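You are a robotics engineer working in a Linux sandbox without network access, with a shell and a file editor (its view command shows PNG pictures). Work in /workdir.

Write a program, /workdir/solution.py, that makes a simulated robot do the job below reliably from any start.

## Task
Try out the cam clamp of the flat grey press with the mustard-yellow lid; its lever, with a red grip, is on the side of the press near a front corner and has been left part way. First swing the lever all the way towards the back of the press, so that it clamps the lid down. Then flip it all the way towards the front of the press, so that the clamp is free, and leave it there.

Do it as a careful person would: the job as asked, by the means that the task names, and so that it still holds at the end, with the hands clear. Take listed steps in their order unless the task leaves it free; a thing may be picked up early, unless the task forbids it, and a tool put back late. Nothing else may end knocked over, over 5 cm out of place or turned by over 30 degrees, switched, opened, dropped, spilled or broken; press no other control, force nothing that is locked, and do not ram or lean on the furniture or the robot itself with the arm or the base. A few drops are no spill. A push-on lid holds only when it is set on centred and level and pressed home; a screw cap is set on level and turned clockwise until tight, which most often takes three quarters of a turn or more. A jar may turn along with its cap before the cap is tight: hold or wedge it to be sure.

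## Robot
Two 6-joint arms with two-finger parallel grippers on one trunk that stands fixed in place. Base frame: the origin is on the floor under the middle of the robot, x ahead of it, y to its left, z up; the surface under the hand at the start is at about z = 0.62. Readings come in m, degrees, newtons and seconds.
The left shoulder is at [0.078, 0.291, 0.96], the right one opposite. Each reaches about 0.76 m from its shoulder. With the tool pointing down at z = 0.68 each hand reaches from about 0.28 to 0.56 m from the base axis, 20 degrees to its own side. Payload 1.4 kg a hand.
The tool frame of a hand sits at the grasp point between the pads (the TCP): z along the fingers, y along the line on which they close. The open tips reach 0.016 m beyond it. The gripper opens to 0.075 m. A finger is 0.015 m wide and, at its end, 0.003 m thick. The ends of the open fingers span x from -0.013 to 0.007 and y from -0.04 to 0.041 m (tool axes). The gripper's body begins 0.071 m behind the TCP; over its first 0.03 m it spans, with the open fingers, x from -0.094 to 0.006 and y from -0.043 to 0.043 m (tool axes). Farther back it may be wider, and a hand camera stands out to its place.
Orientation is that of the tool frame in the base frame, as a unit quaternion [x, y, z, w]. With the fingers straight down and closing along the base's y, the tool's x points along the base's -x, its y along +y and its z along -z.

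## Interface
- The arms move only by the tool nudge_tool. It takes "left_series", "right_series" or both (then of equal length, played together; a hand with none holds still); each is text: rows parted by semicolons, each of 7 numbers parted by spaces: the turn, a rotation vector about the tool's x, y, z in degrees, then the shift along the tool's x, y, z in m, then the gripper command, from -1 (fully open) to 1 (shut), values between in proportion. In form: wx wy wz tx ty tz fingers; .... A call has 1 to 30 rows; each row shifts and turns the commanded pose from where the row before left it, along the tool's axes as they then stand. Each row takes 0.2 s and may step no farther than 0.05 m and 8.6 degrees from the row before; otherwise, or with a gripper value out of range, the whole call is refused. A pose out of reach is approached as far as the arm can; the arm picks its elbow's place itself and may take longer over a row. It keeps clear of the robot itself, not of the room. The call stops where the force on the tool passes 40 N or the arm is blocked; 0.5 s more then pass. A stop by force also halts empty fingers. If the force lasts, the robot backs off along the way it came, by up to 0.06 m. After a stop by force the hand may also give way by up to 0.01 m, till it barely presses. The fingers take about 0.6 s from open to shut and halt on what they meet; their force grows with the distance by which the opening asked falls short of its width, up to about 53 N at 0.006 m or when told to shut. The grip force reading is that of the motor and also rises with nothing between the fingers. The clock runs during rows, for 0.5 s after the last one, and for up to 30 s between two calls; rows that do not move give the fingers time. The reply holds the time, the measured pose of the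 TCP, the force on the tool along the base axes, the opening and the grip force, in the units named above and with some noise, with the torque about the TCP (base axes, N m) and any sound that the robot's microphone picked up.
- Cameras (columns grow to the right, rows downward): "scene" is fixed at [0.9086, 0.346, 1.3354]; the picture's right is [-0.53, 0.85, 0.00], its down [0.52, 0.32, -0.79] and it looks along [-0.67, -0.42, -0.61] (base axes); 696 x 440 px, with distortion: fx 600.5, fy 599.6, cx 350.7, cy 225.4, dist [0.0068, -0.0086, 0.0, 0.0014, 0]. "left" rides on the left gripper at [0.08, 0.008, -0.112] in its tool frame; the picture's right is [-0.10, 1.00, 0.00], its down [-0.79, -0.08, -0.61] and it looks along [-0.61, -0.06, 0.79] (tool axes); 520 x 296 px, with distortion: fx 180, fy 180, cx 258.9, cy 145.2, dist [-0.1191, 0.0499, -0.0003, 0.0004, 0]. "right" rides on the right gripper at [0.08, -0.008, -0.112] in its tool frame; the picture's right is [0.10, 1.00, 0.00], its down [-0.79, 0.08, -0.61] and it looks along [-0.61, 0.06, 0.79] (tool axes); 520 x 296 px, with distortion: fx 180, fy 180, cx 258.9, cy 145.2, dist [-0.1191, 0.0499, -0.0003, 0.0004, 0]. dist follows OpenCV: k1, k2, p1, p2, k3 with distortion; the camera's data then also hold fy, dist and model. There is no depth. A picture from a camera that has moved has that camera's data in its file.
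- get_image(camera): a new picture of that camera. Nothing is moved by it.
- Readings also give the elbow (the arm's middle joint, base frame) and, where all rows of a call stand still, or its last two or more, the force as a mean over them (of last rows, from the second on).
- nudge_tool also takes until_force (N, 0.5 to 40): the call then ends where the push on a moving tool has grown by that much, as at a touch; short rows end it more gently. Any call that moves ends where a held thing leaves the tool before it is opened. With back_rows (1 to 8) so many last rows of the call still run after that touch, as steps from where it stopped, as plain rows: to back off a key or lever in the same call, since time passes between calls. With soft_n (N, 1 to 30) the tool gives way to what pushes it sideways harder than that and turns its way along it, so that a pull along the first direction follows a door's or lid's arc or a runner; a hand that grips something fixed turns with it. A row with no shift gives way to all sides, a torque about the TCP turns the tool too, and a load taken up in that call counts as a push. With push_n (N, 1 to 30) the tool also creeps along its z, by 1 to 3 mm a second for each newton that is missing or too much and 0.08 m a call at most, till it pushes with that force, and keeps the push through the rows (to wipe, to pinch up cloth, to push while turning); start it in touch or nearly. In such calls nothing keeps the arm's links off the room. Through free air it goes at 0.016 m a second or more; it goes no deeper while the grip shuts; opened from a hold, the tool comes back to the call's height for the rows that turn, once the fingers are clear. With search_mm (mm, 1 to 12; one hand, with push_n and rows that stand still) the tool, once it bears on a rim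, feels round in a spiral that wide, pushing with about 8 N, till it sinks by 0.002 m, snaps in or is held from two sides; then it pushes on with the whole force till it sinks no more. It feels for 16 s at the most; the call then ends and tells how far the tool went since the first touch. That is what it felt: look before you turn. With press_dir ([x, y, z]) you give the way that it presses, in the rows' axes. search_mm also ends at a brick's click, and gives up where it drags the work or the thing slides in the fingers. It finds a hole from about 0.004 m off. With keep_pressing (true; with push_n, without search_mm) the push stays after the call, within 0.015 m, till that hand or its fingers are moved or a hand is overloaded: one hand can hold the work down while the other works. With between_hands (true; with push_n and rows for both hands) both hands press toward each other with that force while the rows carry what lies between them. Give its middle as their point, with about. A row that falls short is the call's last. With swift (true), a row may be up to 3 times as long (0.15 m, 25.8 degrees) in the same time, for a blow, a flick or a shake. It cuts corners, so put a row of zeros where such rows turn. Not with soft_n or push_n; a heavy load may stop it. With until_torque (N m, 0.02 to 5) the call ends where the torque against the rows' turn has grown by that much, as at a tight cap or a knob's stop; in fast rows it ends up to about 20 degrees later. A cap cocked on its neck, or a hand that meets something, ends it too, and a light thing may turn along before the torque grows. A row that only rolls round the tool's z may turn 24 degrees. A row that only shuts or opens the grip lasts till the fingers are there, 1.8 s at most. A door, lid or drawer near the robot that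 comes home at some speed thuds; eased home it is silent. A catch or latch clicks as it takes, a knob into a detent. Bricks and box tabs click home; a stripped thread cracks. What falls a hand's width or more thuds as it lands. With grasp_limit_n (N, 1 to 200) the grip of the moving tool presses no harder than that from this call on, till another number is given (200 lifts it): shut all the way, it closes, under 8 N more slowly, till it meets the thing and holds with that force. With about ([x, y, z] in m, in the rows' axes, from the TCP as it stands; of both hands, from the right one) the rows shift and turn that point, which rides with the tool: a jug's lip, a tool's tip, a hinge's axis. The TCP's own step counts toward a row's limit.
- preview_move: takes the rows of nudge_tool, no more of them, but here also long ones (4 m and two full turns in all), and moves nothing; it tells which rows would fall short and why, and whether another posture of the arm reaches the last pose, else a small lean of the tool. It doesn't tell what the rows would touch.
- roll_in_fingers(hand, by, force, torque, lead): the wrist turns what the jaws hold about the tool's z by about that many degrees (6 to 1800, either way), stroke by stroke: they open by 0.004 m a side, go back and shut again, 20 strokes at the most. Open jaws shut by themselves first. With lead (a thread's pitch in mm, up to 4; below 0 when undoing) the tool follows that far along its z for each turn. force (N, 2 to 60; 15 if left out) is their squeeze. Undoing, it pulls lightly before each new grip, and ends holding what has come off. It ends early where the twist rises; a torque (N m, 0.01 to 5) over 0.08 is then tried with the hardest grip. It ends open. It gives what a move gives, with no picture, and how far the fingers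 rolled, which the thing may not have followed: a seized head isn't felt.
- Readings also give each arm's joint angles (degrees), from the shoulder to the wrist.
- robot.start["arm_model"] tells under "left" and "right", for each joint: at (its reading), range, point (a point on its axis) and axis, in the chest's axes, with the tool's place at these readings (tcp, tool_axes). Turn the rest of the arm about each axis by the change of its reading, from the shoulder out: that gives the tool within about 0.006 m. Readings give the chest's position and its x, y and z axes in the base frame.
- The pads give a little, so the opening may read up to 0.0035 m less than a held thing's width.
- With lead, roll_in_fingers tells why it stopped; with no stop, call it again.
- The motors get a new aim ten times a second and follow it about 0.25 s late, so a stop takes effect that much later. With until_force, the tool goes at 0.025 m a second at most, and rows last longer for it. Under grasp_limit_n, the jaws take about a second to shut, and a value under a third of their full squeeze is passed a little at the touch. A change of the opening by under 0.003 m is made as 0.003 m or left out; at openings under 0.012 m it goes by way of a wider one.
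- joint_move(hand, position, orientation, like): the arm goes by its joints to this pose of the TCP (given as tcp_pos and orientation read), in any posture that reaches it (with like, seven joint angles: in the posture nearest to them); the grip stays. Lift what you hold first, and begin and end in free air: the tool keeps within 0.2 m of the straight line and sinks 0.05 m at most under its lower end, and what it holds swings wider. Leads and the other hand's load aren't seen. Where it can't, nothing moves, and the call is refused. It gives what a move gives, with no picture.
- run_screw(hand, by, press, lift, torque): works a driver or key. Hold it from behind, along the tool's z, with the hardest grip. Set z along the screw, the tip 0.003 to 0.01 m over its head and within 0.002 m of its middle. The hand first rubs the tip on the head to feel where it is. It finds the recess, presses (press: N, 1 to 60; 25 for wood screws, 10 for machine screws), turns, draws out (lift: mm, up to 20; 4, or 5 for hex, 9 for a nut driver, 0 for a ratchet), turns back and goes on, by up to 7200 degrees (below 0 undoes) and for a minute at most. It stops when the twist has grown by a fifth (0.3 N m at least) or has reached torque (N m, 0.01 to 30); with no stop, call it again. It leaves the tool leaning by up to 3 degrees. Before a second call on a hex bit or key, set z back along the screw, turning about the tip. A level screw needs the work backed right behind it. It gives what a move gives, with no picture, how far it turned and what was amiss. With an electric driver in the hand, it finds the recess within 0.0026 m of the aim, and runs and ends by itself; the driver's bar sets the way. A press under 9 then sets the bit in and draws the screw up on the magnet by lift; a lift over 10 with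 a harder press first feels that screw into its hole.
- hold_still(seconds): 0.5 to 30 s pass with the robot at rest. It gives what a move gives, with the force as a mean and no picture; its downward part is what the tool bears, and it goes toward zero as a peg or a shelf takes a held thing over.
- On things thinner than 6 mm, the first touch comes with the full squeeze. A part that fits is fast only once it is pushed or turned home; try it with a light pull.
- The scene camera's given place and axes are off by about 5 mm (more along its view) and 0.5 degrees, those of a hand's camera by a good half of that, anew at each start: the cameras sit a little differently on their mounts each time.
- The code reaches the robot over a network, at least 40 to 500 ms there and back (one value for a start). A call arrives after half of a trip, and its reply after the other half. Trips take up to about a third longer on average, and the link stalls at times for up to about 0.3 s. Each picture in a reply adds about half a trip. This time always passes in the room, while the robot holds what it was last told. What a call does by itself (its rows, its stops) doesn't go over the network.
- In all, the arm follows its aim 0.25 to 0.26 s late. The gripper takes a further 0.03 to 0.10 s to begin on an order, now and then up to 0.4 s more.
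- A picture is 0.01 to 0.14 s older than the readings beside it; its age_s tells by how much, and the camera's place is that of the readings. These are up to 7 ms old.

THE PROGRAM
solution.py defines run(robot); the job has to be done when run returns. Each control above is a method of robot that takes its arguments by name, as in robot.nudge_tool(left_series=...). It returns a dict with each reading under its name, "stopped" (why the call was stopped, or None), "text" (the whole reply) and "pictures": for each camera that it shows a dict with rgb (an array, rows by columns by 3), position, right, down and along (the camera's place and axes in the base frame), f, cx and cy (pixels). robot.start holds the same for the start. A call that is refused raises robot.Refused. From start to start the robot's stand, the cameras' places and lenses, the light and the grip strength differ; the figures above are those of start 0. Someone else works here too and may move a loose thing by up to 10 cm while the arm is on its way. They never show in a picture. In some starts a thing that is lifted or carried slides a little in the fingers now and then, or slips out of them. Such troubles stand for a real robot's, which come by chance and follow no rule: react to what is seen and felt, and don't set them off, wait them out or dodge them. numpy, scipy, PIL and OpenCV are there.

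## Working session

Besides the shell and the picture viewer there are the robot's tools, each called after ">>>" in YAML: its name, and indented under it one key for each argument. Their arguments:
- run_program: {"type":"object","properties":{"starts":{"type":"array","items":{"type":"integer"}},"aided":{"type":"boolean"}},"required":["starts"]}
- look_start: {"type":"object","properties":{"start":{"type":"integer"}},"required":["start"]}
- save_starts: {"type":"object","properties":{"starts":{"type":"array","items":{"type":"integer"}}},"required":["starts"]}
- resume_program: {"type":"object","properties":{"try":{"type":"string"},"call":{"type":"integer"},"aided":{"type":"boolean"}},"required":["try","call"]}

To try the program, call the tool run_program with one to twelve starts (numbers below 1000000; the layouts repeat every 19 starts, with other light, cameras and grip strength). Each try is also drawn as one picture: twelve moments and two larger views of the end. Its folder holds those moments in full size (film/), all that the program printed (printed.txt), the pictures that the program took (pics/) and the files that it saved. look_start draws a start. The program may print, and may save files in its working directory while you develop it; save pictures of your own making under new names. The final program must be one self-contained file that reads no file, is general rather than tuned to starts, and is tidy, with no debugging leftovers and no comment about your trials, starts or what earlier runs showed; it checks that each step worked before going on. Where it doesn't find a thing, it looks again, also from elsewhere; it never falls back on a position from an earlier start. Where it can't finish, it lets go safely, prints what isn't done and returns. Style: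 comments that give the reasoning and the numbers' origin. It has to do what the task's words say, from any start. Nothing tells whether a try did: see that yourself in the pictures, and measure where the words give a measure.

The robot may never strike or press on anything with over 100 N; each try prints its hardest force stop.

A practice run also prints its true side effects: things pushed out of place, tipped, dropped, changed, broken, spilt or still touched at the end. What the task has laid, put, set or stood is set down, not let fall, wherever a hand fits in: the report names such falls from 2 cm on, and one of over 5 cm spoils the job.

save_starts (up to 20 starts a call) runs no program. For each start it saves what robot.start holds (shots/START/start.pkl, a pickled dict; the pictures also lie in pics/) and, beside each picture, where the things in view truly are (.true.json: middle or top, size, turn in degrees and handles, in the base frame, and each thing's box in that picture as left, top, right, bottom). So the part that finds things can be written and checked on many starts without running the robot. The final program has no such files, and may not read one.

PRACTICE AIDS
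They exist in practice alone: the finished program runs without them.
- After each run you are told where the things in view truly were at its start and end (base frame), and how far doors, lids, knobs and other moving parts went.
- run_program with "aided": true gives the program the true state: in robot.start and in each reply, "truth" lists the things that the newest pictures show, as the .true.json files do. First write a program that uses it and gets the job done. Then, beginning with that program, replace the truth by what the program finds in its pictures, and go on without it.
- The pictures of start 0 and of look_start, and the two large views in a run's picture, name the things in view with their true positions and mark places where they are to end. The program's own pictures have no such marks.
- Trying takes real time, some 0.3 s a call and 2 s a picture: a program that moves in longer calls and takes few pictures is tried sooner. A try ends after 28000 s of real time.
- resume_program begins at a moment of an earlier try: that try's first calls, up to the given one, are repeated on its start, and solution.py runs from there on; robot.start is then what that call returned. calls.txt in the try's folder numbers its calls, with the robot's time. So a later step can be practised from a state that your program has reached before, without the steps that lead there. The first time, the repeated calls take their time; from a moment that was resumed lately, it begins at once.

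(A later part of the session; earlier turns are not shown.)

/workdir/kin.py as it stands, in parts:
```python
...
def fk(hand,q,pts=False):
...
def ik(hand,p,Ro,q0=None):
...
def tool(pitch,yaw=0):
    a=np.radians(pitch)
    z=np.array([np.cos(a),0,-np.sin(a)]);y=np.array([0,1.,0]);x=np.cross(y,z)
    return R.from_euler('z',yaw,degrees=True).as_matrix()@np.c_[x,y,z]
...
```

View /workdir/runs/003_start0/film.png

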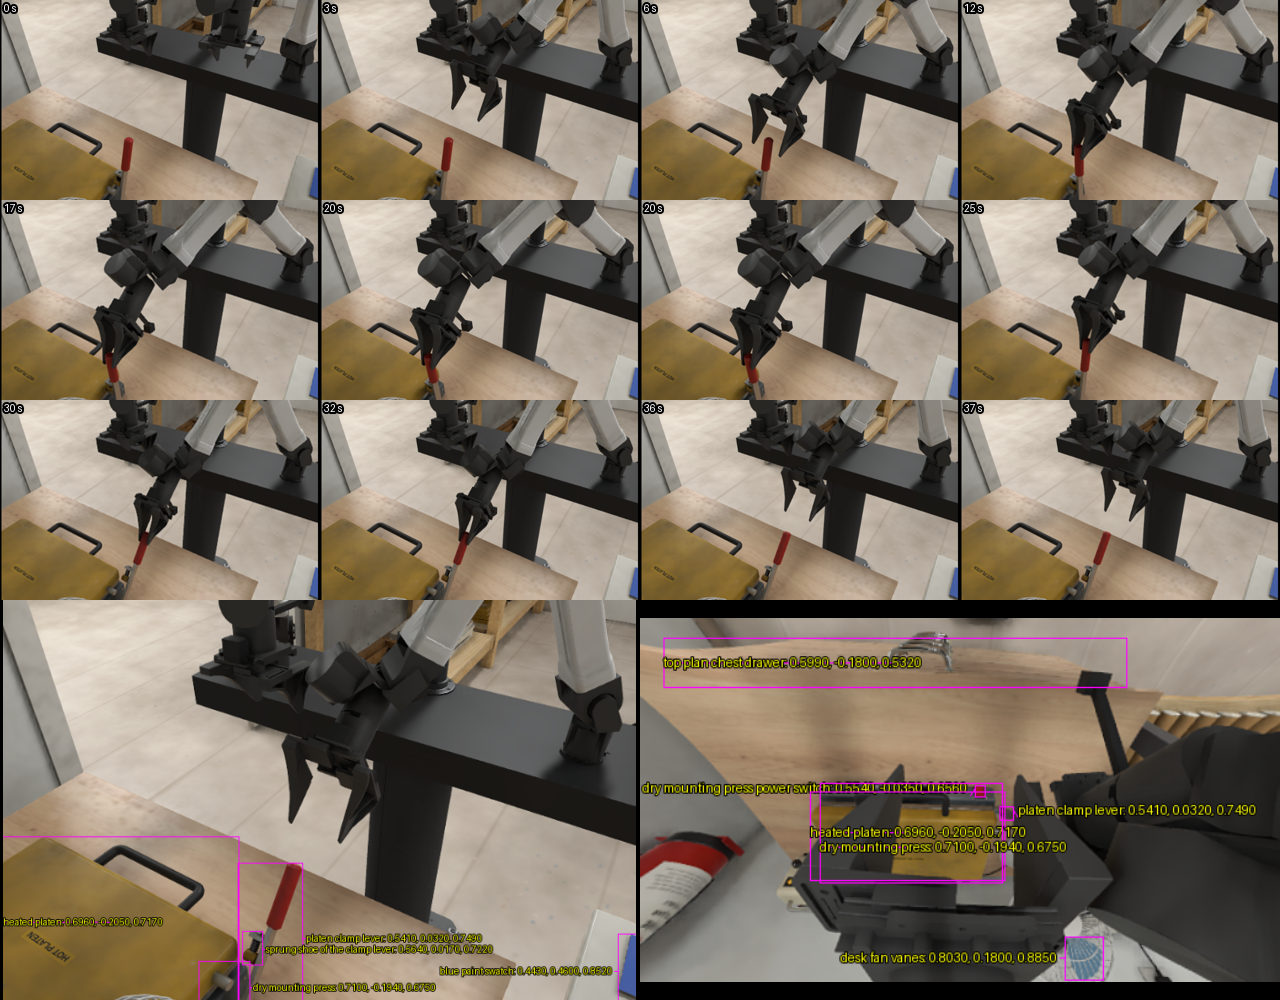

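View /workdir/v/a.png

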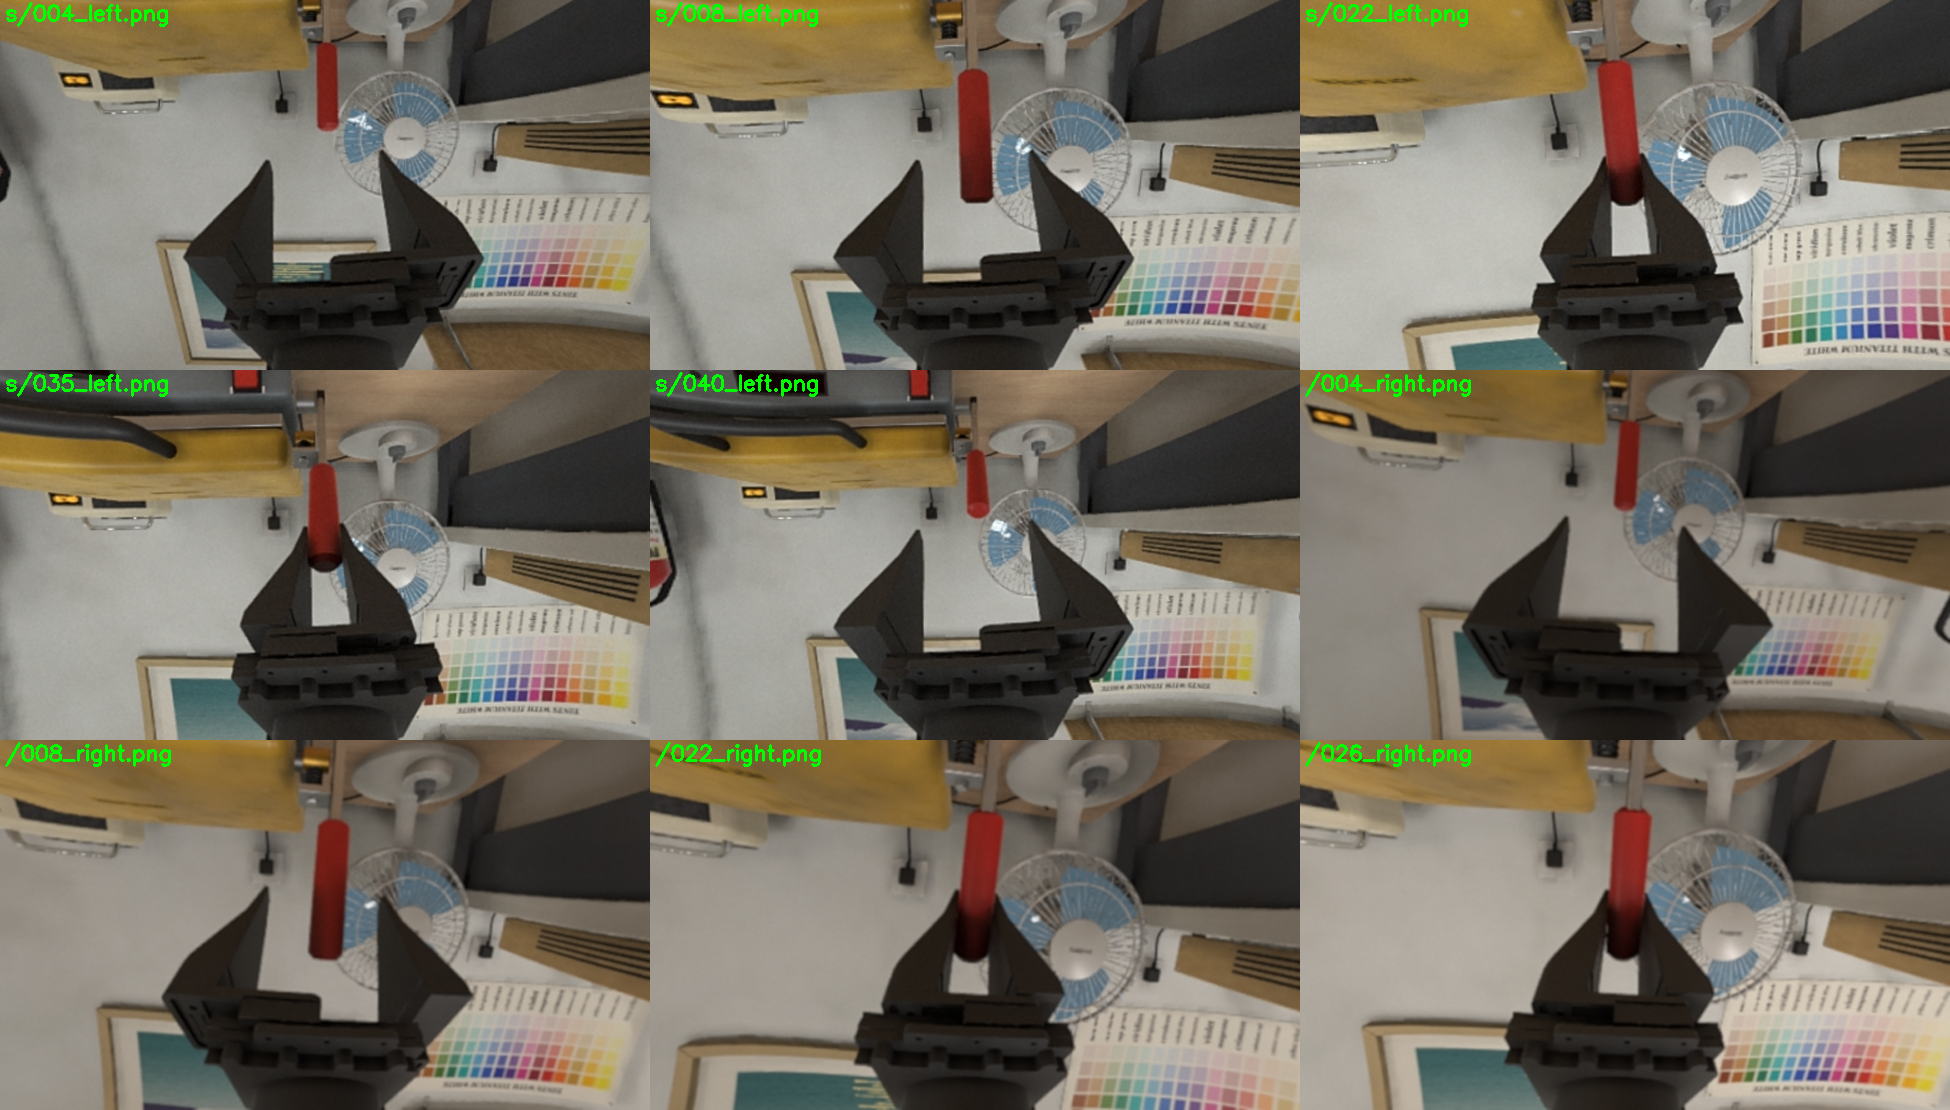

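```bash
cd /workdir; cat > an1.py <<'E'
import re,numpy as np
from kin import *
np.set_printoptions(precision=2,suppress=True,linewidth=170)
idx=[0,1,3,4,5,6]
X=[];Y=[]
for f,h in [('runs/003_start0/printed.txt','left'),('runs/003_start2/printed.txt','right')]:
    cmd=None
    for l in open(f):
        if l.startswith('cmd'): cmd=np.array(l[5:].strip().strip(']').split(),float)
        m=re.match(r'(back|mid|at|shut).* p (\[.*?\]) rot \[(.*?)\] F (\[.*?\]) T (\[.*?\]).*stop None',l)
        if m:
            p=np.array(eval(m[2]));rot=np.array(m[3].split(),float);F=np.array(eval(m[4]));T=np.array(eval(m[5]))
            Rm=R.from_rotvec(np.radians(rot)).as_matrix()@tool(25)
            qm,_=ik(h,p,Rm);qc,_=ik(h,cmd,tool(25))
            _,_,P,A=fk(h,qm,True)
            tau=-(np.cross(A,p-P)@F+A@T)
            dq=np.radians(qc-qm)
            print(l[:9],np.degrees(dq[idx]),tau[idx],tau[idx]/dq[idx])
E
python3 an1.py
```

```text
mid t 4.5 [-0.25  0.73 -0.56 -0.75 -0.45 -0.39] [-0.05  0.48 -0.89 -0.45 -0.33  0.12] [ 11.87  37.7   91.55  34.38  42.77 -17.93]
at t 6.0  [-0.21  0.69 -0.31 -0.78 -0.43 -0.34] [ 0.11  0.86 -0.87 -0.41 -0.48  0.09] [-30.42  71.85 159.53  30.35  65.08 -15.15]
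shut t 8. [-0.2   0.72 -0.21 -1.08 -0.53  0.61] [ 0.09  0.57 -0.82 -0.51 -0.67  0.19] [-25.12  45.25 228.1   27.31  71.88  18.24]
back 12 t [-0.72  1.2  -0.7  -2.29 -1.26  0.39] [ 0.08  1.08 -1.4  -0.87 -0.81  0.2 ] [ -6.3   51.67 115.34  21.76  36.96  28.72]
back 8 t  [-0.85  1.26 -0.82 -2.21 -1.67  0.46] [ 0.03  1.14 -2.14 -1.3  -0.89  0.26] [ -2.11  51.77 149.36  33.69  30.7   32.96]
back 5 t  [-0.74  1.33 -0.89 -2.12 -1.5   0.61] [-0.98  0.15 -1.67 -1.09 -0.46  0.21] [ 76.2    6.58 106.95  29.46  17.45  20.16]
back 2 t  [-0.94  1.86 -1.25 -3.17 -1.66  0.23] [-0.71  1.08 -2.44 -1.46 -0.57  0.13] [ 43.16  33.24 111.8   26.38  19.7   31.14]
back -1 t [-1.22  2.68 -1.81 -4.81 -1.92 -0.16] [-1.02  1.99 -2.92 -1.94 -0.68  0.11] [ 47.49  42.44  92.19  23.11  20.39 -41.61]
back -4 t [-1.53  3.1  -1.54 -6.9  -2.62 -0.87] [-1.5   3.06 -2.67 -2.12 -0.8   0.16] [ 55.98  56.57  99.46  17.6   17.5  -10.19]
back -7 t [-1.32  2.68 -1.   -6.35 -2.56 -0.49] [-1.08  2.18 -2.51 -2.03 -0.97  0.17] [ 46.63  46.62 144.27  18.26  21.64 -19.49]
back -10  [-1.63  3.48 -1.52 -7.84 -3.11 -1.02] [-1.31  3.79 -2.59 -2.31 -1.01  0.01] [46.04 62.48 97.43 16.84 18.62 -0.64]
mid t 4.4 [-0.12  0.65 -0.17 -0.96 -0.32 -0.57] [ 0.54  0.45 -1.39 -0.62 -0.56  0.16] [-266.43   39.94  466.57   37.05  101.41  -15.79]
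at t 5.8  [-0.22  0.61 -0.36 -0.47 -0.35 -0.51] [ 0.36 -0.13 -1.89 -0.85 -0.47  0.12] [-93.75 -12.61 299.28 102.64  76.53 -13.91]
shut t 8. [-0.16  0.52 -0.2  -0.36  0.26 -0.45] [ 0.33 -0.03 -1.12 -0.45 -0.21 -0.01] [-114.82   -3.13  323.21   71.75  -46.39    0.74]
back 12 t [-0.48  1.33 -1.04 -1.56  0.08 -0.8 ] [-1.11  0.61 -0.66 -0.42  0.   -0.09] [132.35  26.09  36.08  15.37   1.02   6.74]
back 8 t  [-0.46  1.16 -1.01 -0.98 -0.06 -0.27] [-0.18  0.46 -1.39 -0.71 -0.28  0.05] [ 21.89  22.78  79.2   41.93 284.53  -9.73]
back 5 t  [-0.45  1.14 -0.81 -1.25 -0.03 -0.3 ] [-0.44  0.99 -1.35 -0.71 -0.18  0.03] [ 56.11  49.83  95.04  32.36 405.07  -5.6 ]
back 2 t  [-0.79  1.98 -1.46 -2.9  -0.33 -0.68] [-0.82  1.8  -2.5  -1.38 -0.33  0.01] [59.45 52.1  97.86 27.29 57.35 -0.7 ]
back -1 t [-1.14  2.78 -1.98 -4.66 -0.74 -1.11] [-0.94  2.6  -2.86 -1.79 -0.42 -0.05] [47.1  53.71 82.85 22.04 31.97  2.63]
back -4 t [-1.31  3.47 -1.83 -7.23 -0.83 -1.73] [-1.37  3.44 -2.93 -2.15 -0.37 -0.04] [60.21 56.74 91.73 17.06 26.02  1.37]
back -7 t [-1.    3.13 -1.2  -7.08 -0.22 -0.9 ] [-0.74  2.5  -2.29 -1.79 -0.32  0.07] [ 42.3   45.67 109.44  14.44  82.32  -4.75]
back -10  [-1.27  4.05 -2.14 -8.04 -0.57 -1.45] [-0.7   4.29 -2.92 -2.4  -0.5  -0.07] [31.56 60.71 78.29 17.13 49.56  2.94]
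```

```bash
cd /workdir; cat > solution.py <<'E'
import numpy as np, pickle
from scipy.spatial.transform import Rotation as R
np.set_printoptions(precision=4,suppress=True,linewidth=200)
K=np.array([60,60,1e9,90,18,20,20.])
PITCH=15; RAD=0.207; SHARE=0.7
def tool(pitch):
    a=np.radians(pitch)
    z=np.array([np.cos(a),0,-np.sin(a)]);y=np.array([0,1.,0]);x=np.cross(y,z)
    return R.from_matrix(np.c_[x,y,z])
def lever(r):
    for t in r.get('truth',[]):
        if t['name']=='platen clamp lever': return t
class Arm:
    def __init__(s,robot,h):
        s.robot=robot;s.h=h;s.take(robot.start);s.cp,s.cR=s.p,s.R;s.grip=-1;s.log=[]
    def take(s,r):
        s.r=r;s.p=np.array(r[s.h+'_tcp_pos']);s.R=R.from_quat(r[s.h+'_orientation'])
        s.F=np.array(r.get(s.h+'_mean force',r[s.h+'_ft_force']))
    def J(s):
        m=s.robot.start['arm_model'][s.h];q=s.r[s.h+'_joint angles']
        Rr=np.eye(3);t=np.zeros(3);cols=[]
        for i in range(7):
            a=np.array(m['axis'][i]);p=np.array(m['point'][i])
            P=Rr@p+t+s.r['chest position'];A=Rr@a
            cols.append(np.r_[np.cross(A,s.p-P),A])
            Ri=R.from_rotvec(a*np.radians(q[i]-m['at'][i])).as_matrix()
            t=t+Rr@(p-Ri@p);Rr=Rr@Ri
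        return np.array(cols).T
    def C(s):
        J=s.J();return J@np.diag(1/K)@J.T
    def joint(s,p,Ro):
        s.take(s.robot.joint_move(hand=s.h,position=list(p),orientation=list(Ro.as_quat())));s.cp,s.cR=p,Ro
    def go(s,poses,step=0.012,still=0,**kw):
        rows=[]
        for p,Ro in poses:
            rv=(s.cR.inv()*Ro).as_rotvec();d=p-s.cp
            n=int(max(1,np.ceil(np.linalg.norm(d)/step),np.ceil(np.linalg.norm(rv)/0.07)))
            for i in range(n):
                rows.append('%.3f %.3f %.3f %.5f %.5f %.5f %.2f'%(*np.degrees(rv/n),*s.cR.inv().apply(d/n),s.grip))
                s.cR=s.cR*R.from_rotvec(rv/n)
            s.cp=p
        rows+=['0 0 0 0 0 0 %.2f'%s.grip]*still
        s.take(s.robot.nudge_tool(**{s.h+'_series':';'.join(rows)},**kw))
        s.log.append(dict(cp=s.cp,cq=s.cR.as_quat(),r={k:v for k,v in s.r.items() if k!='pictures'},J=s.J(),h=s.h))
        if 'commanded pose is now' in s.r['text']: s.cp,s.cR=s.p,s.R
def run(robot):
    L=lever(robot.start); piv=np.array(L['pivot'])
    h='left' if piv[1]>-0.03 else 'right'
    a=Arm(robot,h);Rt=tool(PITCH);z=Rt.as_matrix()[:,2]
    def show(tag):
        r=a.r;l=lever(r)
        print('%-9s'%tag,'t',r['clock'],'p',a.p,'off',((a.cp-a.p)*1000).round(0),'rot',np.degrees((a.R*Rt.inv()).as_rotvec()).round(1),'F',a.F.round(1),'|F| %.1f'%np.linalg.norm(a.F),'T',r[h+'_torque'],'w',r[h+'_grip_width'],'STOP' if r['stopped'] else '','th %.1f'%ang(),'ang',l and l['now'],r.get('heard',''))
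    def at(th):
        t=np.radians(th);return piv+RAD*np.array([-np.sin(t),0,np.cos(t)])
    def ang(): d=a.p-piv;return np.degrees(np.arctan2(-d[0],d[2]))
    g=at(17.2)
    a.joint(g-0.10*z,Rt);show('pre')
    a.go([(g+0.004*z,Rt)]);show('at')
    robot.get_image(camera=h)
    a.grip=1;a.go([],still=4);show('shut')
    a.go([(at(t),Rt) for t in [14,11,8,5]]);show('arc')
    def push(f):
        t=np.radians(ang());tan=np.array([np.cos(t),0,np.sin(t)])
        C=a.C();nat=np.linalg.solve(C,np.r_[tan,0,0,0]);nat/=nat[:3]@tan
        d=C@(f*(SHARE*np.r_[tan,0,0,0]+(1-SHARE)*nat))
        a.go([(a.p+d[:3],R.from_rotvec(d[3:])*Rt)],still=2);show('f %g'%f)
    f=10
    for i in range(30):
        p0=a.p;push(f)
        if a.r['stopped'] or 'click' in a.r['text']: break
        if np.linalg.norm(a.p-p0)<0.004: f+=2.5
    robot.get_image(camera=h)
    push(f/2);push(0);f=-12.5
    for i in range(30):
        p0=a.p;push(f)
        if a.r['stopped'] or ang()>4: break
        if np.linalg.norm(a.p-p0)<0.004: f-=2.5
    a.go([(at(t),Rt) for t in np.linspace(ang(),38,10)]);show('arc')
    for f in [-10,-14,-18,0]: push(f)
    robot.get_image(camera=h)
    a.grip=-1;a.go([],still=4);show('open')
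    a.go([(a.cp-0.06*z+[0,0,.03],Rt)]);show('out')
    pickle.dump(a.log,open('log.pkl','wb'))
E
```

```text
(no output)
```

>>> run_program:
  starts: [0,2,1]
  aided: true

```text
start 0: the program ran to its end; ended at 69 s after 51 calls; force stops 1, the hardest at 41 N; side effects: mounter clamp was not taken as far as it goes; picture: runs/004_start0/film.png
truly, at the start (base frame, m): platen clamp lever middle [0.584, 0.032, 0.772], turned to 17.2 degrees (shut -4.0, open 40.0); blue paint swatch middle [0.443, 0.46, 0.852], turned -90.0 degrees; sprung shoe of the clamp lever middle [0.594, 0.017, 0.738], slid to -0.0 (shut 0.0, open 0.004); dry mounting press power switch middle [0.554, -0.035, 0.656], turned to -7.0 degrees (shut -7.0, open 7.0); light box dimmer dial middle [0.516, 0.52, 0.895], turned to 0.0 degrees (shut 0.0, open 120.0)
truly, at the end (base frame, m): platen clamp lever middle [0.629, 0.032, 0.777], turned to -4.0 degrees (shut -4.0, open 40.0); sprung shoe of the clamp lever middle [0.626, 0.017, 0.743], slid to 0.0015 (shut 0.0, open 0.004); dry mounting press power switch middle [0.554, -0.035, 0.656], turned to -7.0 degrees (shut -7.0, open 7.0); desk fan vanes middle [0.803, 0.18, 0.885], turned to 0.0 degrees (shut 0.0, open 180.0); heated platen middle [0.696, -0.205, 0.717], turned to -0.0 degrees (shut 0.0, open 65.0); desk fan middle [0.845, 0.18, 0.819], turned -90.0 degrees; dry mounting press middle [0.71, -0.194, 0.675], turned -90.0 degrees; top plan chest drawer middle [0.599, -0.18, 0.532], slid to 0.0 (shut 0.0, open 0.613)
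truly, parts that move: platen clamp lever turns from -4 (shut) to 40 (open) degrees: 17.2 at the start, -4 to 17.2 on the way, -4 at the end; sprung shoe of the clamp lever slides from 0 (shut) to 4 (open) mm: -0 at the start, -0 to 2.4 on the way, 1.5 at the end; dry mounting press power switch turns from -7 (shut) to 7 (open) degrees: -7 at the start, -7 to -7 on the way, -7 at the end; light box dimmer dial turns from 0 (shut) to 120 (open) degrees: 0 at the start, 0 to 0 on the way, 0 at the end; desk fan vanes turns from 0 (shut) to 180 (open) degrees: 0 at the start, 0 to 0 on the way, 0 at the end; heated platen turns from 0 (shut) to 65 (open) degrees: -0 at the start, -0 to -0 on the way, -0 at the end; desk fan speed dial turns from 0 (shut) to 120 (open) degrees: 0 at the start, 0 to 0 on the way, 0 at the end; top plan chest drawer slides from 0 (shut) to 613 (open) mm: 0 at the start, 0 to 0 on the way, 0 at the end
0.] rot [ 3.2 -0.5  2.3] F [18.6  9.5  0.1] |F| 20.8 T [0.24, 0.03, -0.26] w 0.0205  th -5.4 ang -3.9 
f -45     t 47.8 p [0.6396 0.0241 0.865 ] off [-67. -68. -53.] rot [ 3.2 -0.4  2.4] F [21.6  9.5 -0.6] |F| 23.6 T [0.17, 0.01, -0.28] w 0.0205  th -5.3 ang -3.9 
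f -47.5   t 49.1 p [0.6391 0.0237 0.8648] off [-71. -71. -56.] rot [ 3.4 -0.4  2.7] F [19.3 11.1  0.5] |F| 22.3 T [0.13, 0.05, -0.25] w 0.0205  th -5.2 ang -3.9 
f -50     t 50.3 p [0.6387 0.0233 0.8648] off [-75. -74. -60.] rot [ 3.5 -0.3  3.2] F [22.7 10.3  0.4] |F| 24.9 T [0.2, 0.04, -0.2] w 0.0205  th -5.1 ang -3.9 
f -52.5   t 51.6 p [0.6383 0.023  0.8649] off [-79. -78. -63.] rot [ 3.5 -0.2  3.5] F [20.9 13.   1.2] |F| 24.6 T [0.11, 0.09, -0.29] w 0.0205  th -5.0 ang -3.9 
f -55     t 52.9 p [0.6379 0.0226 0.8649] off [-83. -81. -67.] rot [ 3.7 -0.3  4.3] F [23.1 11.7  0.8] |F| 25.9 T [0.12, 0.06, -0.22] w 0.0205  th -4.9 ang -3.9 
f -57.5   t 54.1 p [0.6377 0.0222 0.8648] off [-87. -84. -70.] rot [ 3.7 -0.2  4.7] F [24.8 11.5  0.6] |F| 27.4 T [0.07, 0.06, -0.22] w 0.0205  th -4.8 ang -3.8 
f -60     t 55.4 p [0.6372 0.0219 0.8643] off [-91. -88. -72.] rot [4.  0.1 5.2] F [20.8 15.6  2.5] |F| 26.1 T [-0.15, 0.08, -0.33] w 0.0205  th -4.7 ang -3.9 
f -62.5   t 56.7 p [0.6422 0.0314 0.8653] off [0. 0. 0.] rot [ 3.9 -0.8  7.2] F [20.7 16.6  3.9] |F| 26.8 T [0.21, -0.15, 0.29] w 0.0205 STOP th -6.0 ang -4.0 
arc       t 58.8 p [0.644  0.0314 0.8662] off [0. 0. 0.] rot [ 0.4 -3.3 -3.5] F [-1.1  2.1 -1. ] |F| 2.6 T [0.26, -0.16, -0.24] w 0.021 STOP th -6.5 ang -4.0 
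f -10     t 60.3 p [0.643  0.0306 0.8662] off [-13. -16. -11.] rot [ 1.7  0.3 -0.1] F [ 5.4  3.2 -2. ] |F| 6.6 T [0.39, -0.21, -0.42] w 0.0208  th -6.2 ang -4.0 
f -14     t 61.5 p [0.6423 0.0298 0.866 ] off [-20. -21. -16.] rot [1.7 0.3 0. ] F [12.5  1.4 -2.1] |F| 12.7 T [0.4, -0.17, -0.36] w 0.0208  th -6.0 ang -4.0 
f -18     t 62.8 p [0.6416 0.0293 0.8663] off [-26. -27. -21.] rot [1.7 0.4 0.3] F [14.3  2.2 -2.6] |F| 14.7 T [0.45, -0.07, -0.2] w 0.0208  th -5.8 ang -3.9 
f 0       t 64.6 p [0.6432 0.0323 0.8664] off [-2. -3. -0.] rot [1.6 0.4 0.6] F [ 7.4 -1.7 -1.8] |F| 7.8 T [0.73, 0.01, 0.14] w 0.0208  th -6.3 ang -4.0 
open      t 67.1 p [0.6438 0.033  0.866 ] off [-2. -4.  0.] rot [1.7 0.4 0.4] F [ 0.6 -0.2 -0.2] |F| 0.7 T [0.01, 0.02, -0.05] w 0.0747  th -6.4 ang -4.0 
out       t 69.2 p [0.5842 0.0282 0.909 ] off [-1.  1.  3.] rot [-0.7  0.8  1.3] F [ 8.  -4.  -2.9] |F| 9.4 T [-0.07, -0.09, -0.07] w 0.0747  th 8.0 ang -4.0

start 2: the program ran to its end; ended at 63 s after 46 calls; force stops 1, the hardest at 40 N; side effects: mounter clamp was not taken as far as it goes; picture: runs/004_start2/film.png
truly, at the start (base frame, m): platen clamp lever middle [0.584, -0.068, 0.772], turned to 17.2 degrees (shut -4.0, open 40.0); sprung shoe of the clamp lever middle [0.594, -0.083, 0.738], slid to -0.0 (shut 0.0, open 0.004); dry mounting press power switch middle [0.554, -0.135, 0.656], turned to -7.0 degrees (shut -7.0, open 7.0); blue paint swatch middle [0.443, 0.36, 0.852], turned -90.0 degrees; heated platen middle [0.696, -0.305, 0.717], turned to -0.0 degrees (shut 0.0, open 65.0)
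truly, at the end (base frame, m): platen clamp lever middle [0.624, -0.068, 0.777], turned to -1.6 degrees (shut -4.0, open 40.0); sprung shoe of the clamp lever middle [0.623, -0.083, 0.744], slid to 0.0022 (shut 0.0, open 0.004); dry mounting press power switch middle [0.554, -0.135, 0.656], turned to -7.0 degrees (shut -7.0, open 7.0); desk fan vanes middle [0.803, 0.08, 0.885], turned to 0.0 degrees (shut 0.0, open 180.0); heated platen middle [0.696, -0.305, 0.717], turned to -0.0 degrees (shut 0.0, open 65.0); desk fan speed dial middle [0.775, 0.08, 0.667], turned to 0.0 degrees (shut 0.0, open 120.0); desk fan middle [0.845, 0.08, 0.819], turned -90.0 degrees; dry mounting press middle [0.71, -0.294, 0.675], turned -90.0 degrees; blue paint swatch middle [0.443, 0.36, 0.852], turned -90.0 degrees; top plan chest drawer middle [0.599, -0.28, 0.532], slid to 0.0 (shut 0.0, open 0.613)
truly, parts that move: platen clamp lever turns from -4 (shut) to 40 (open) degrees: 17.2 at the start, -4 to 17.2 on the way, -1.6 at the end; sprung shoe of the clamp lever slides from 0 (shut) to 4 (open) mm: -0 at the start, -0 to 2.3 on the way, 2.2 at the end; dry mounting press power switch turns from -7 (shut) to 7 (open) degrees: -7 at the start, -7 to -7 on the way, -7 at the end; heated platen turns from 0 (shut) to 65 (open) degrees: -0 at the start, -0 to -0 on the way, -0 at the end; desk fan vanes turns from 0 (shut) to 180 (open) degrees: 0 at the start, 0 to 0 on the way, 0 at the end; desk fan speed dial turns from 0 (shut) to 120 (open) degrees: 0 at the start, 0 to 0 on the way, 0 at the end; top plan chest drawer slides from 0 (shut) to 613 (open) mm: 0 at the start, 0 to 0 on the way, 0 at the end
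11, 0.5] w 0.0209  th -3.4 ang -3.9 
f -37.5   t 41.4 p [ 0.632  -0.0552  0.8624] off [-55.  47. -58.] rot [-0.1 -0.7 -2.4] F [16.3 -8.1  1.6] |F| 18.3 T [0.38, 0.27, 0.47] w 0.0209  th -3.3 ang -3.9 
f -40     t 42.6 p [ 0.6316 -0.0549  0.8623] off [-59.  50. -62.] rot [-0.2 -0.6 -2.9] F [ 13.3 -11.2   2.7] |F| 17.6 T [0.5, 0.13, 0.51] w 0.0209  th -3.2 ang -3.9 
f -42.5   t 43.9 p [ 0.6313 -0.0545  0.8621] off [-63.  52. -67.] rot [-0.2 -0.7 -3.2] F [ 14.9 -10.4   2.8] |F| 18.4 T [0.53, 0.12, 0.42] w 0.0209  th -3.1 ang -3.9 
f -45     t 45.2 p [ 0.6311 -0.0541  0.8614] off [-67.  55. -70.] rot [-0.3 -0.7 -3.9] F [ 13.4 -11.6   3.5] |F| 18.0 T [0.63, 0.2, 0.49] w 0.0206  th -3.1 ang -3.9 
f -47.5   t 46.4 p [ 0.6307 -0.0537  0.8612] off [-71.  58. -75.] rot [-0.3 -0.8 -4.3] F [ 15.6 -12.2   4.4] |F| 20.3 T [0.64, 0.21, 0.48] w 0.0206  th -3.0 ang -3.9 
f -50     t 47.7 p [ 0.6303 -0.0533  0.8611] off [-74.  60. -79.] rot [-0.5 -0.9 -4.7] F [ 17.  -11.6   4.2] |F| 21.0 T [0.61, 0.25, 0.52] w 0.0206  th -2.9 ang -3.9 
f -52.5   t 49.0 p [ 0.6301 -0.0528  0.8603] off [-79.  63. -83.] rot [-0.6 -0.5 -4.9] F [ 15.  -14.2   4.4] |F| 21.1 T [0.75, 0.2, 0.54] w 0.0206  th -2.8 ang -3.9 
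f -55     t 50.7 p [ 0.6337 -0.0615  0.8643] off [0. 0. 0.] rot [-0.2 -1.5 -7.5] F [ 15.2 -14.2   5.8] |F| 21.6 T [-0.23, 0.0, -0.43] w 0.0206 STOP th -3.7 ang -3.9 
arc       t 52.5 p [ 0.6304 -0.0624  0.8649] off [0. 0. 0.] rot [ 0.8 -3.2  1.8] F [-9.8 -5.5  1.6] |F| 11.4 T [0.08, -0.19, 0.4] w 0.0209 STOP th -2.8 ang -2.3 
f -10     t 54.1 p [ 0.6291 -0.0607  0.864 ] off [-13.  11. -15.] rot [ 0.1 -0.3 -0.9] F [-0.5 -3.7 -0.1] |F| 3.8 T [0.35, -0.13, 0.35] w 0.0206  th -2.5 ang -2.0 
f -14     t 55.6 p [ 0.6281 -0.0597  0.8634] off [-20.  16. -23.] rot [-0.  -0.  -1.5] F [ 1.2 -3.9  1.7] |F| 4.4 T [0.38, -0.12, 0.37] w 0.0206  th -2.2 ang -1.8 
f -18     t 57.1 p [ 0.6269 -0.059   0.863 ] off [-27.  21. -31.] rot [-0.1 -0.  -1.8] F [ 2.9 -5.2  2.3] |F| 6.4 T [0.45, -0.11, 0.41] w 0.0206  th -1.9 ang -1.7 
f 0       t 58.9 p [ 0.6287 -0.0626  0.8645] off [-2.  4. -2.] rot [-0.  -0.  -2.2] F [-3.5 -1.6 -0.1] |F| 3.8 T [0.11, -0.13, -0.14] w 0.0206  th -2.4 ang -1.6 
open      t 61.0 p [ 0.6285 -0.059   0.8635] off [-2.  0. -1.] rot [ 0.1  0.3 -0.9] F [-2.6 -1.6  0.2] |F| 3.1 T [0.03, 0.0, -0.07] w 0.0751  th -2.3 ang -1.6 
out       t 63.1 p [ 0.5734 -0.057   0.9068] off [-4. -2.  2.] rot [0.3 0.3 0. ] F [ 5.1  2.4 -2.7] |F| 6.2 T [0.03, -0.07, 0.05] w 0.0751  th 10.5 ang -1.6

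start 1: the program crashed; ended at 56 s after 50 calls; force stops 1, the hardest at 40 N; side effects: mounter clamp is still touched; mounter clamp was not taken as far as it goes; picture: runs/004_start1/film.png
truly, at the start (base frame, m): platen clamp lever middle [0.584, -0.018, 0.772], turned to 17.2 degrees (shut -4.0, open 40.0); blue paint swatch middle [0.443, 0.41, 0.852], turned -90.0 degrees; sprung shoe of the clamp lever middle [0.594, -0.033, 0.738], slid to -0.0 (shut 0.0, open 0.004); dry mounting press power switch middle [0.554, -0.085, 0.656], turned to -7.0 degrees (shut -7.0, open 7.0); light box dimmer dial middle [0.516, 0.47, 0.895], turned to 0.0 degrees (shut 0.0, open 120.0); heated platen middle [0.696, -0.255, 0.717], turned to -0.0 degrees (shut 0.0, open 65.0)
truly, at the end (base frame, m): platen clamp lever middle [0.628, -0.018, 0.777], turned to -3.9 degrees (shut -4.0, open 40.0); sprung shoe of the clamp lever middle [0.626, -0.033, 0.743], slid to 0.0015 (shut 0.0, open 0.004); desk fan vanes middle [0.803, 0.13, 0.885], turned to 0.0 degrees (shut 0.0, open 180.0); dry mounting press power switch middle [0.554, -0.085, 0.656], turned to -7.0 degrees (shut -7.0, open 7.0); desk fan speed dial middle [0.775, 0.13, 0.667], turned to 0.0 degrees (shut 0.0, open 120.0); desk fan middle [0.845, 0.13, 0.819], turned -90.0 degrees; heated platen middle [0.696, -0.255, 0.717], turned to -0.0 degrees (shut 0.0, open 65.0); dry mounting press middle [0.71, -0.244, 0.675], turned -90.0 degrees; dry mounting press plug middle [0.93, -0.15, 0.641], turned 0.0 degrees; top plan chest drawer middle [0.599, -0.23, 0.532], slid to 0.0 (shut 0.0, open 0.613); desk fan plug middle [1.028, -0.15, 0.8], turned -90.0 degrees; desk fan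 cord middle [0.991, -0.046, 0.649]; dry mounting press cord middle [0.913, -0.265, 0.642]
truly, parts that move: platen clamp lever turns from -4 (shut) to 40 (open) degrees: 17.2 at the start, -4 to 17.4 on the way, -3.9 at the end; sprung shoe of the clamp lever slides from 0 (shut) to 4 (open) mm: -0 at the start, -0 to 2.4 on the way, 1.5 at the end; dry mounting press power switch turns from -7 (shut) to 7 (open) degrees: -7 at the start, -7 to -7 on the way, -7 at the end; light box dimmer dial turns from 0 (shut) to 120 (open) degrees: 0 at the start, 0 to 0 on the way, 0 at the end; heated platen turns from 0 (shut) to 65 (open) degrees: -0 at the start, -0 to -0 on the way, -0 at the end; desk fan vanes turns from 0 (shut) to 180 (open) degrees: 0 at the start, 0 to 0 on the way, 0 at the end; desk fan speed dial turns from 0 (shut) to 120 (open) degrees: 0 at the start, 0 to 0 on the way, 0 at the end; top plan chest drawer slides from 0 (shut) to 613 (open) mm: 0 at the start, 0 to 0 on the way, 0 at the end
22 -0.0313  0.8647] off [-111. -112.  -78.] rot [-0.6 -0.8  2.3] F [12.2  9.6  1.2] |F| 15.6 T [-0.59, 0.31, -0.54] w 0.0204  th -3.3 ang -3.9 
f -62.5   t 49.1 p [ 0.6322 -0.0313  0.8647] off [-115. -117.  -81.] rot [-0.6 -0.8  2.3] F [11.3 10.6  2.5] |F| 15.7 T [-0.6, 0.29, -0.55] w 0.0204  th -3.3 ang -3.9 
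f -65     t 50.0 p [ 0.6323 -0.0312  0.8647] off [-120. -122.  -84.] rot [-0.6 -0.8  2.3] F [12.2  7.6  0.9] |F| 14.4 T [-0.49, 0.34, -0.44] w 0.0204  th -3.4 ang -3.9 
f -67.5   t 50.9 p [ 0.6323 -0.0312  0.8647] off [-124. -126.  -87.] rot [-0.6 -0.8  2.3] F [12.8  8.1  1.5] |F| 15.2 T [-0.51, 0.33, -0.41] w 0.0204  th -3.4 ang -3.9 
f -70     t 51.7 p [ 0.6323 -0.0312  0.8647] off [-129. -131.  -90.] rot [-0.6 -0.8  2.3] F [13.4  7.6  1.1] |F| 15.4 T [-0.52, 0.32, -0.44] w 0.0204  th -3.4 ang -3.9 
f -72.5   t 52.6 p [ 0.6323 -0.0312  0.8647] off [-133. -136.  -94.] rot [-0.6 -0.8  2.3] F [12.9  8.6  1.6] |F| 15.6 T [-0.57, 0.34, -0.47] w 0.0204  th -3.4 ang -3.9 
f -75     t 53.5 p [ 0.6323 -0.0312  0.8647] off [-138. -141.  -97.] rot [-0.6 -0.8  2.3] F [12.6  8.7  0.9] |F| 15.3 T [-0.52, 0.38, -0.5] w 0.0204  th -3.4 ang -3.9 
f -77.5   t 54.4 p [ 0.6323 -0.0312  0.8647] off [-143. -145. -100.] rot [-0.6 -0.8  2.3] F [12.9  8.5  1.3] |F| 15.5 T [-0.57, 0.37, -0.48] w 0.0204  th -3.4 ang -3.9 
f -80     t 55.2 p [ 0.6323 -0.0312  0.8647] off [-147. -150. -103.] rot [-0.6 -0.8  2.3] F [12.7  7.6  1.9] |F| 14.9 T [-0.58, 0.33, -0.47] w 0.0204  th -3.4 ang -3.9 
f -82.5   t 56.1 p [ 0.6323 -0.0312  0.8647] off [-152. -155. -107.] rot [-0.6 -0.8  2.3] F [12.8  8.   1.1] |F| 15.1 T [-0.57, 0.35, -0.47] w 0.0204  th -3.4 ang -3.9 
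Traceback (most recent call last):
  File "solution.py", line 78, in run
    a.go([(at(t),Rt) for t in np.linspace(ang(),38,10)]);show('arc')
    ~~~~^^^^^^^^^^^^^^^^^^^^^^^^^^^^^^^^^^^^^^^^^^^^^^^^
  File "solution.py", line 43, in go
    s.take(s.robot.nudge_tool(**{s.h+'_series':';'.join(rows)},**kw))
           ~~~~~~~~~~~~~~~~~~^^^^^^^^^^^^^^^^^^^^^^^^^^^^^^^^^^^^^^^
Refused: the rows must be a list of 1 to 30 entries
```

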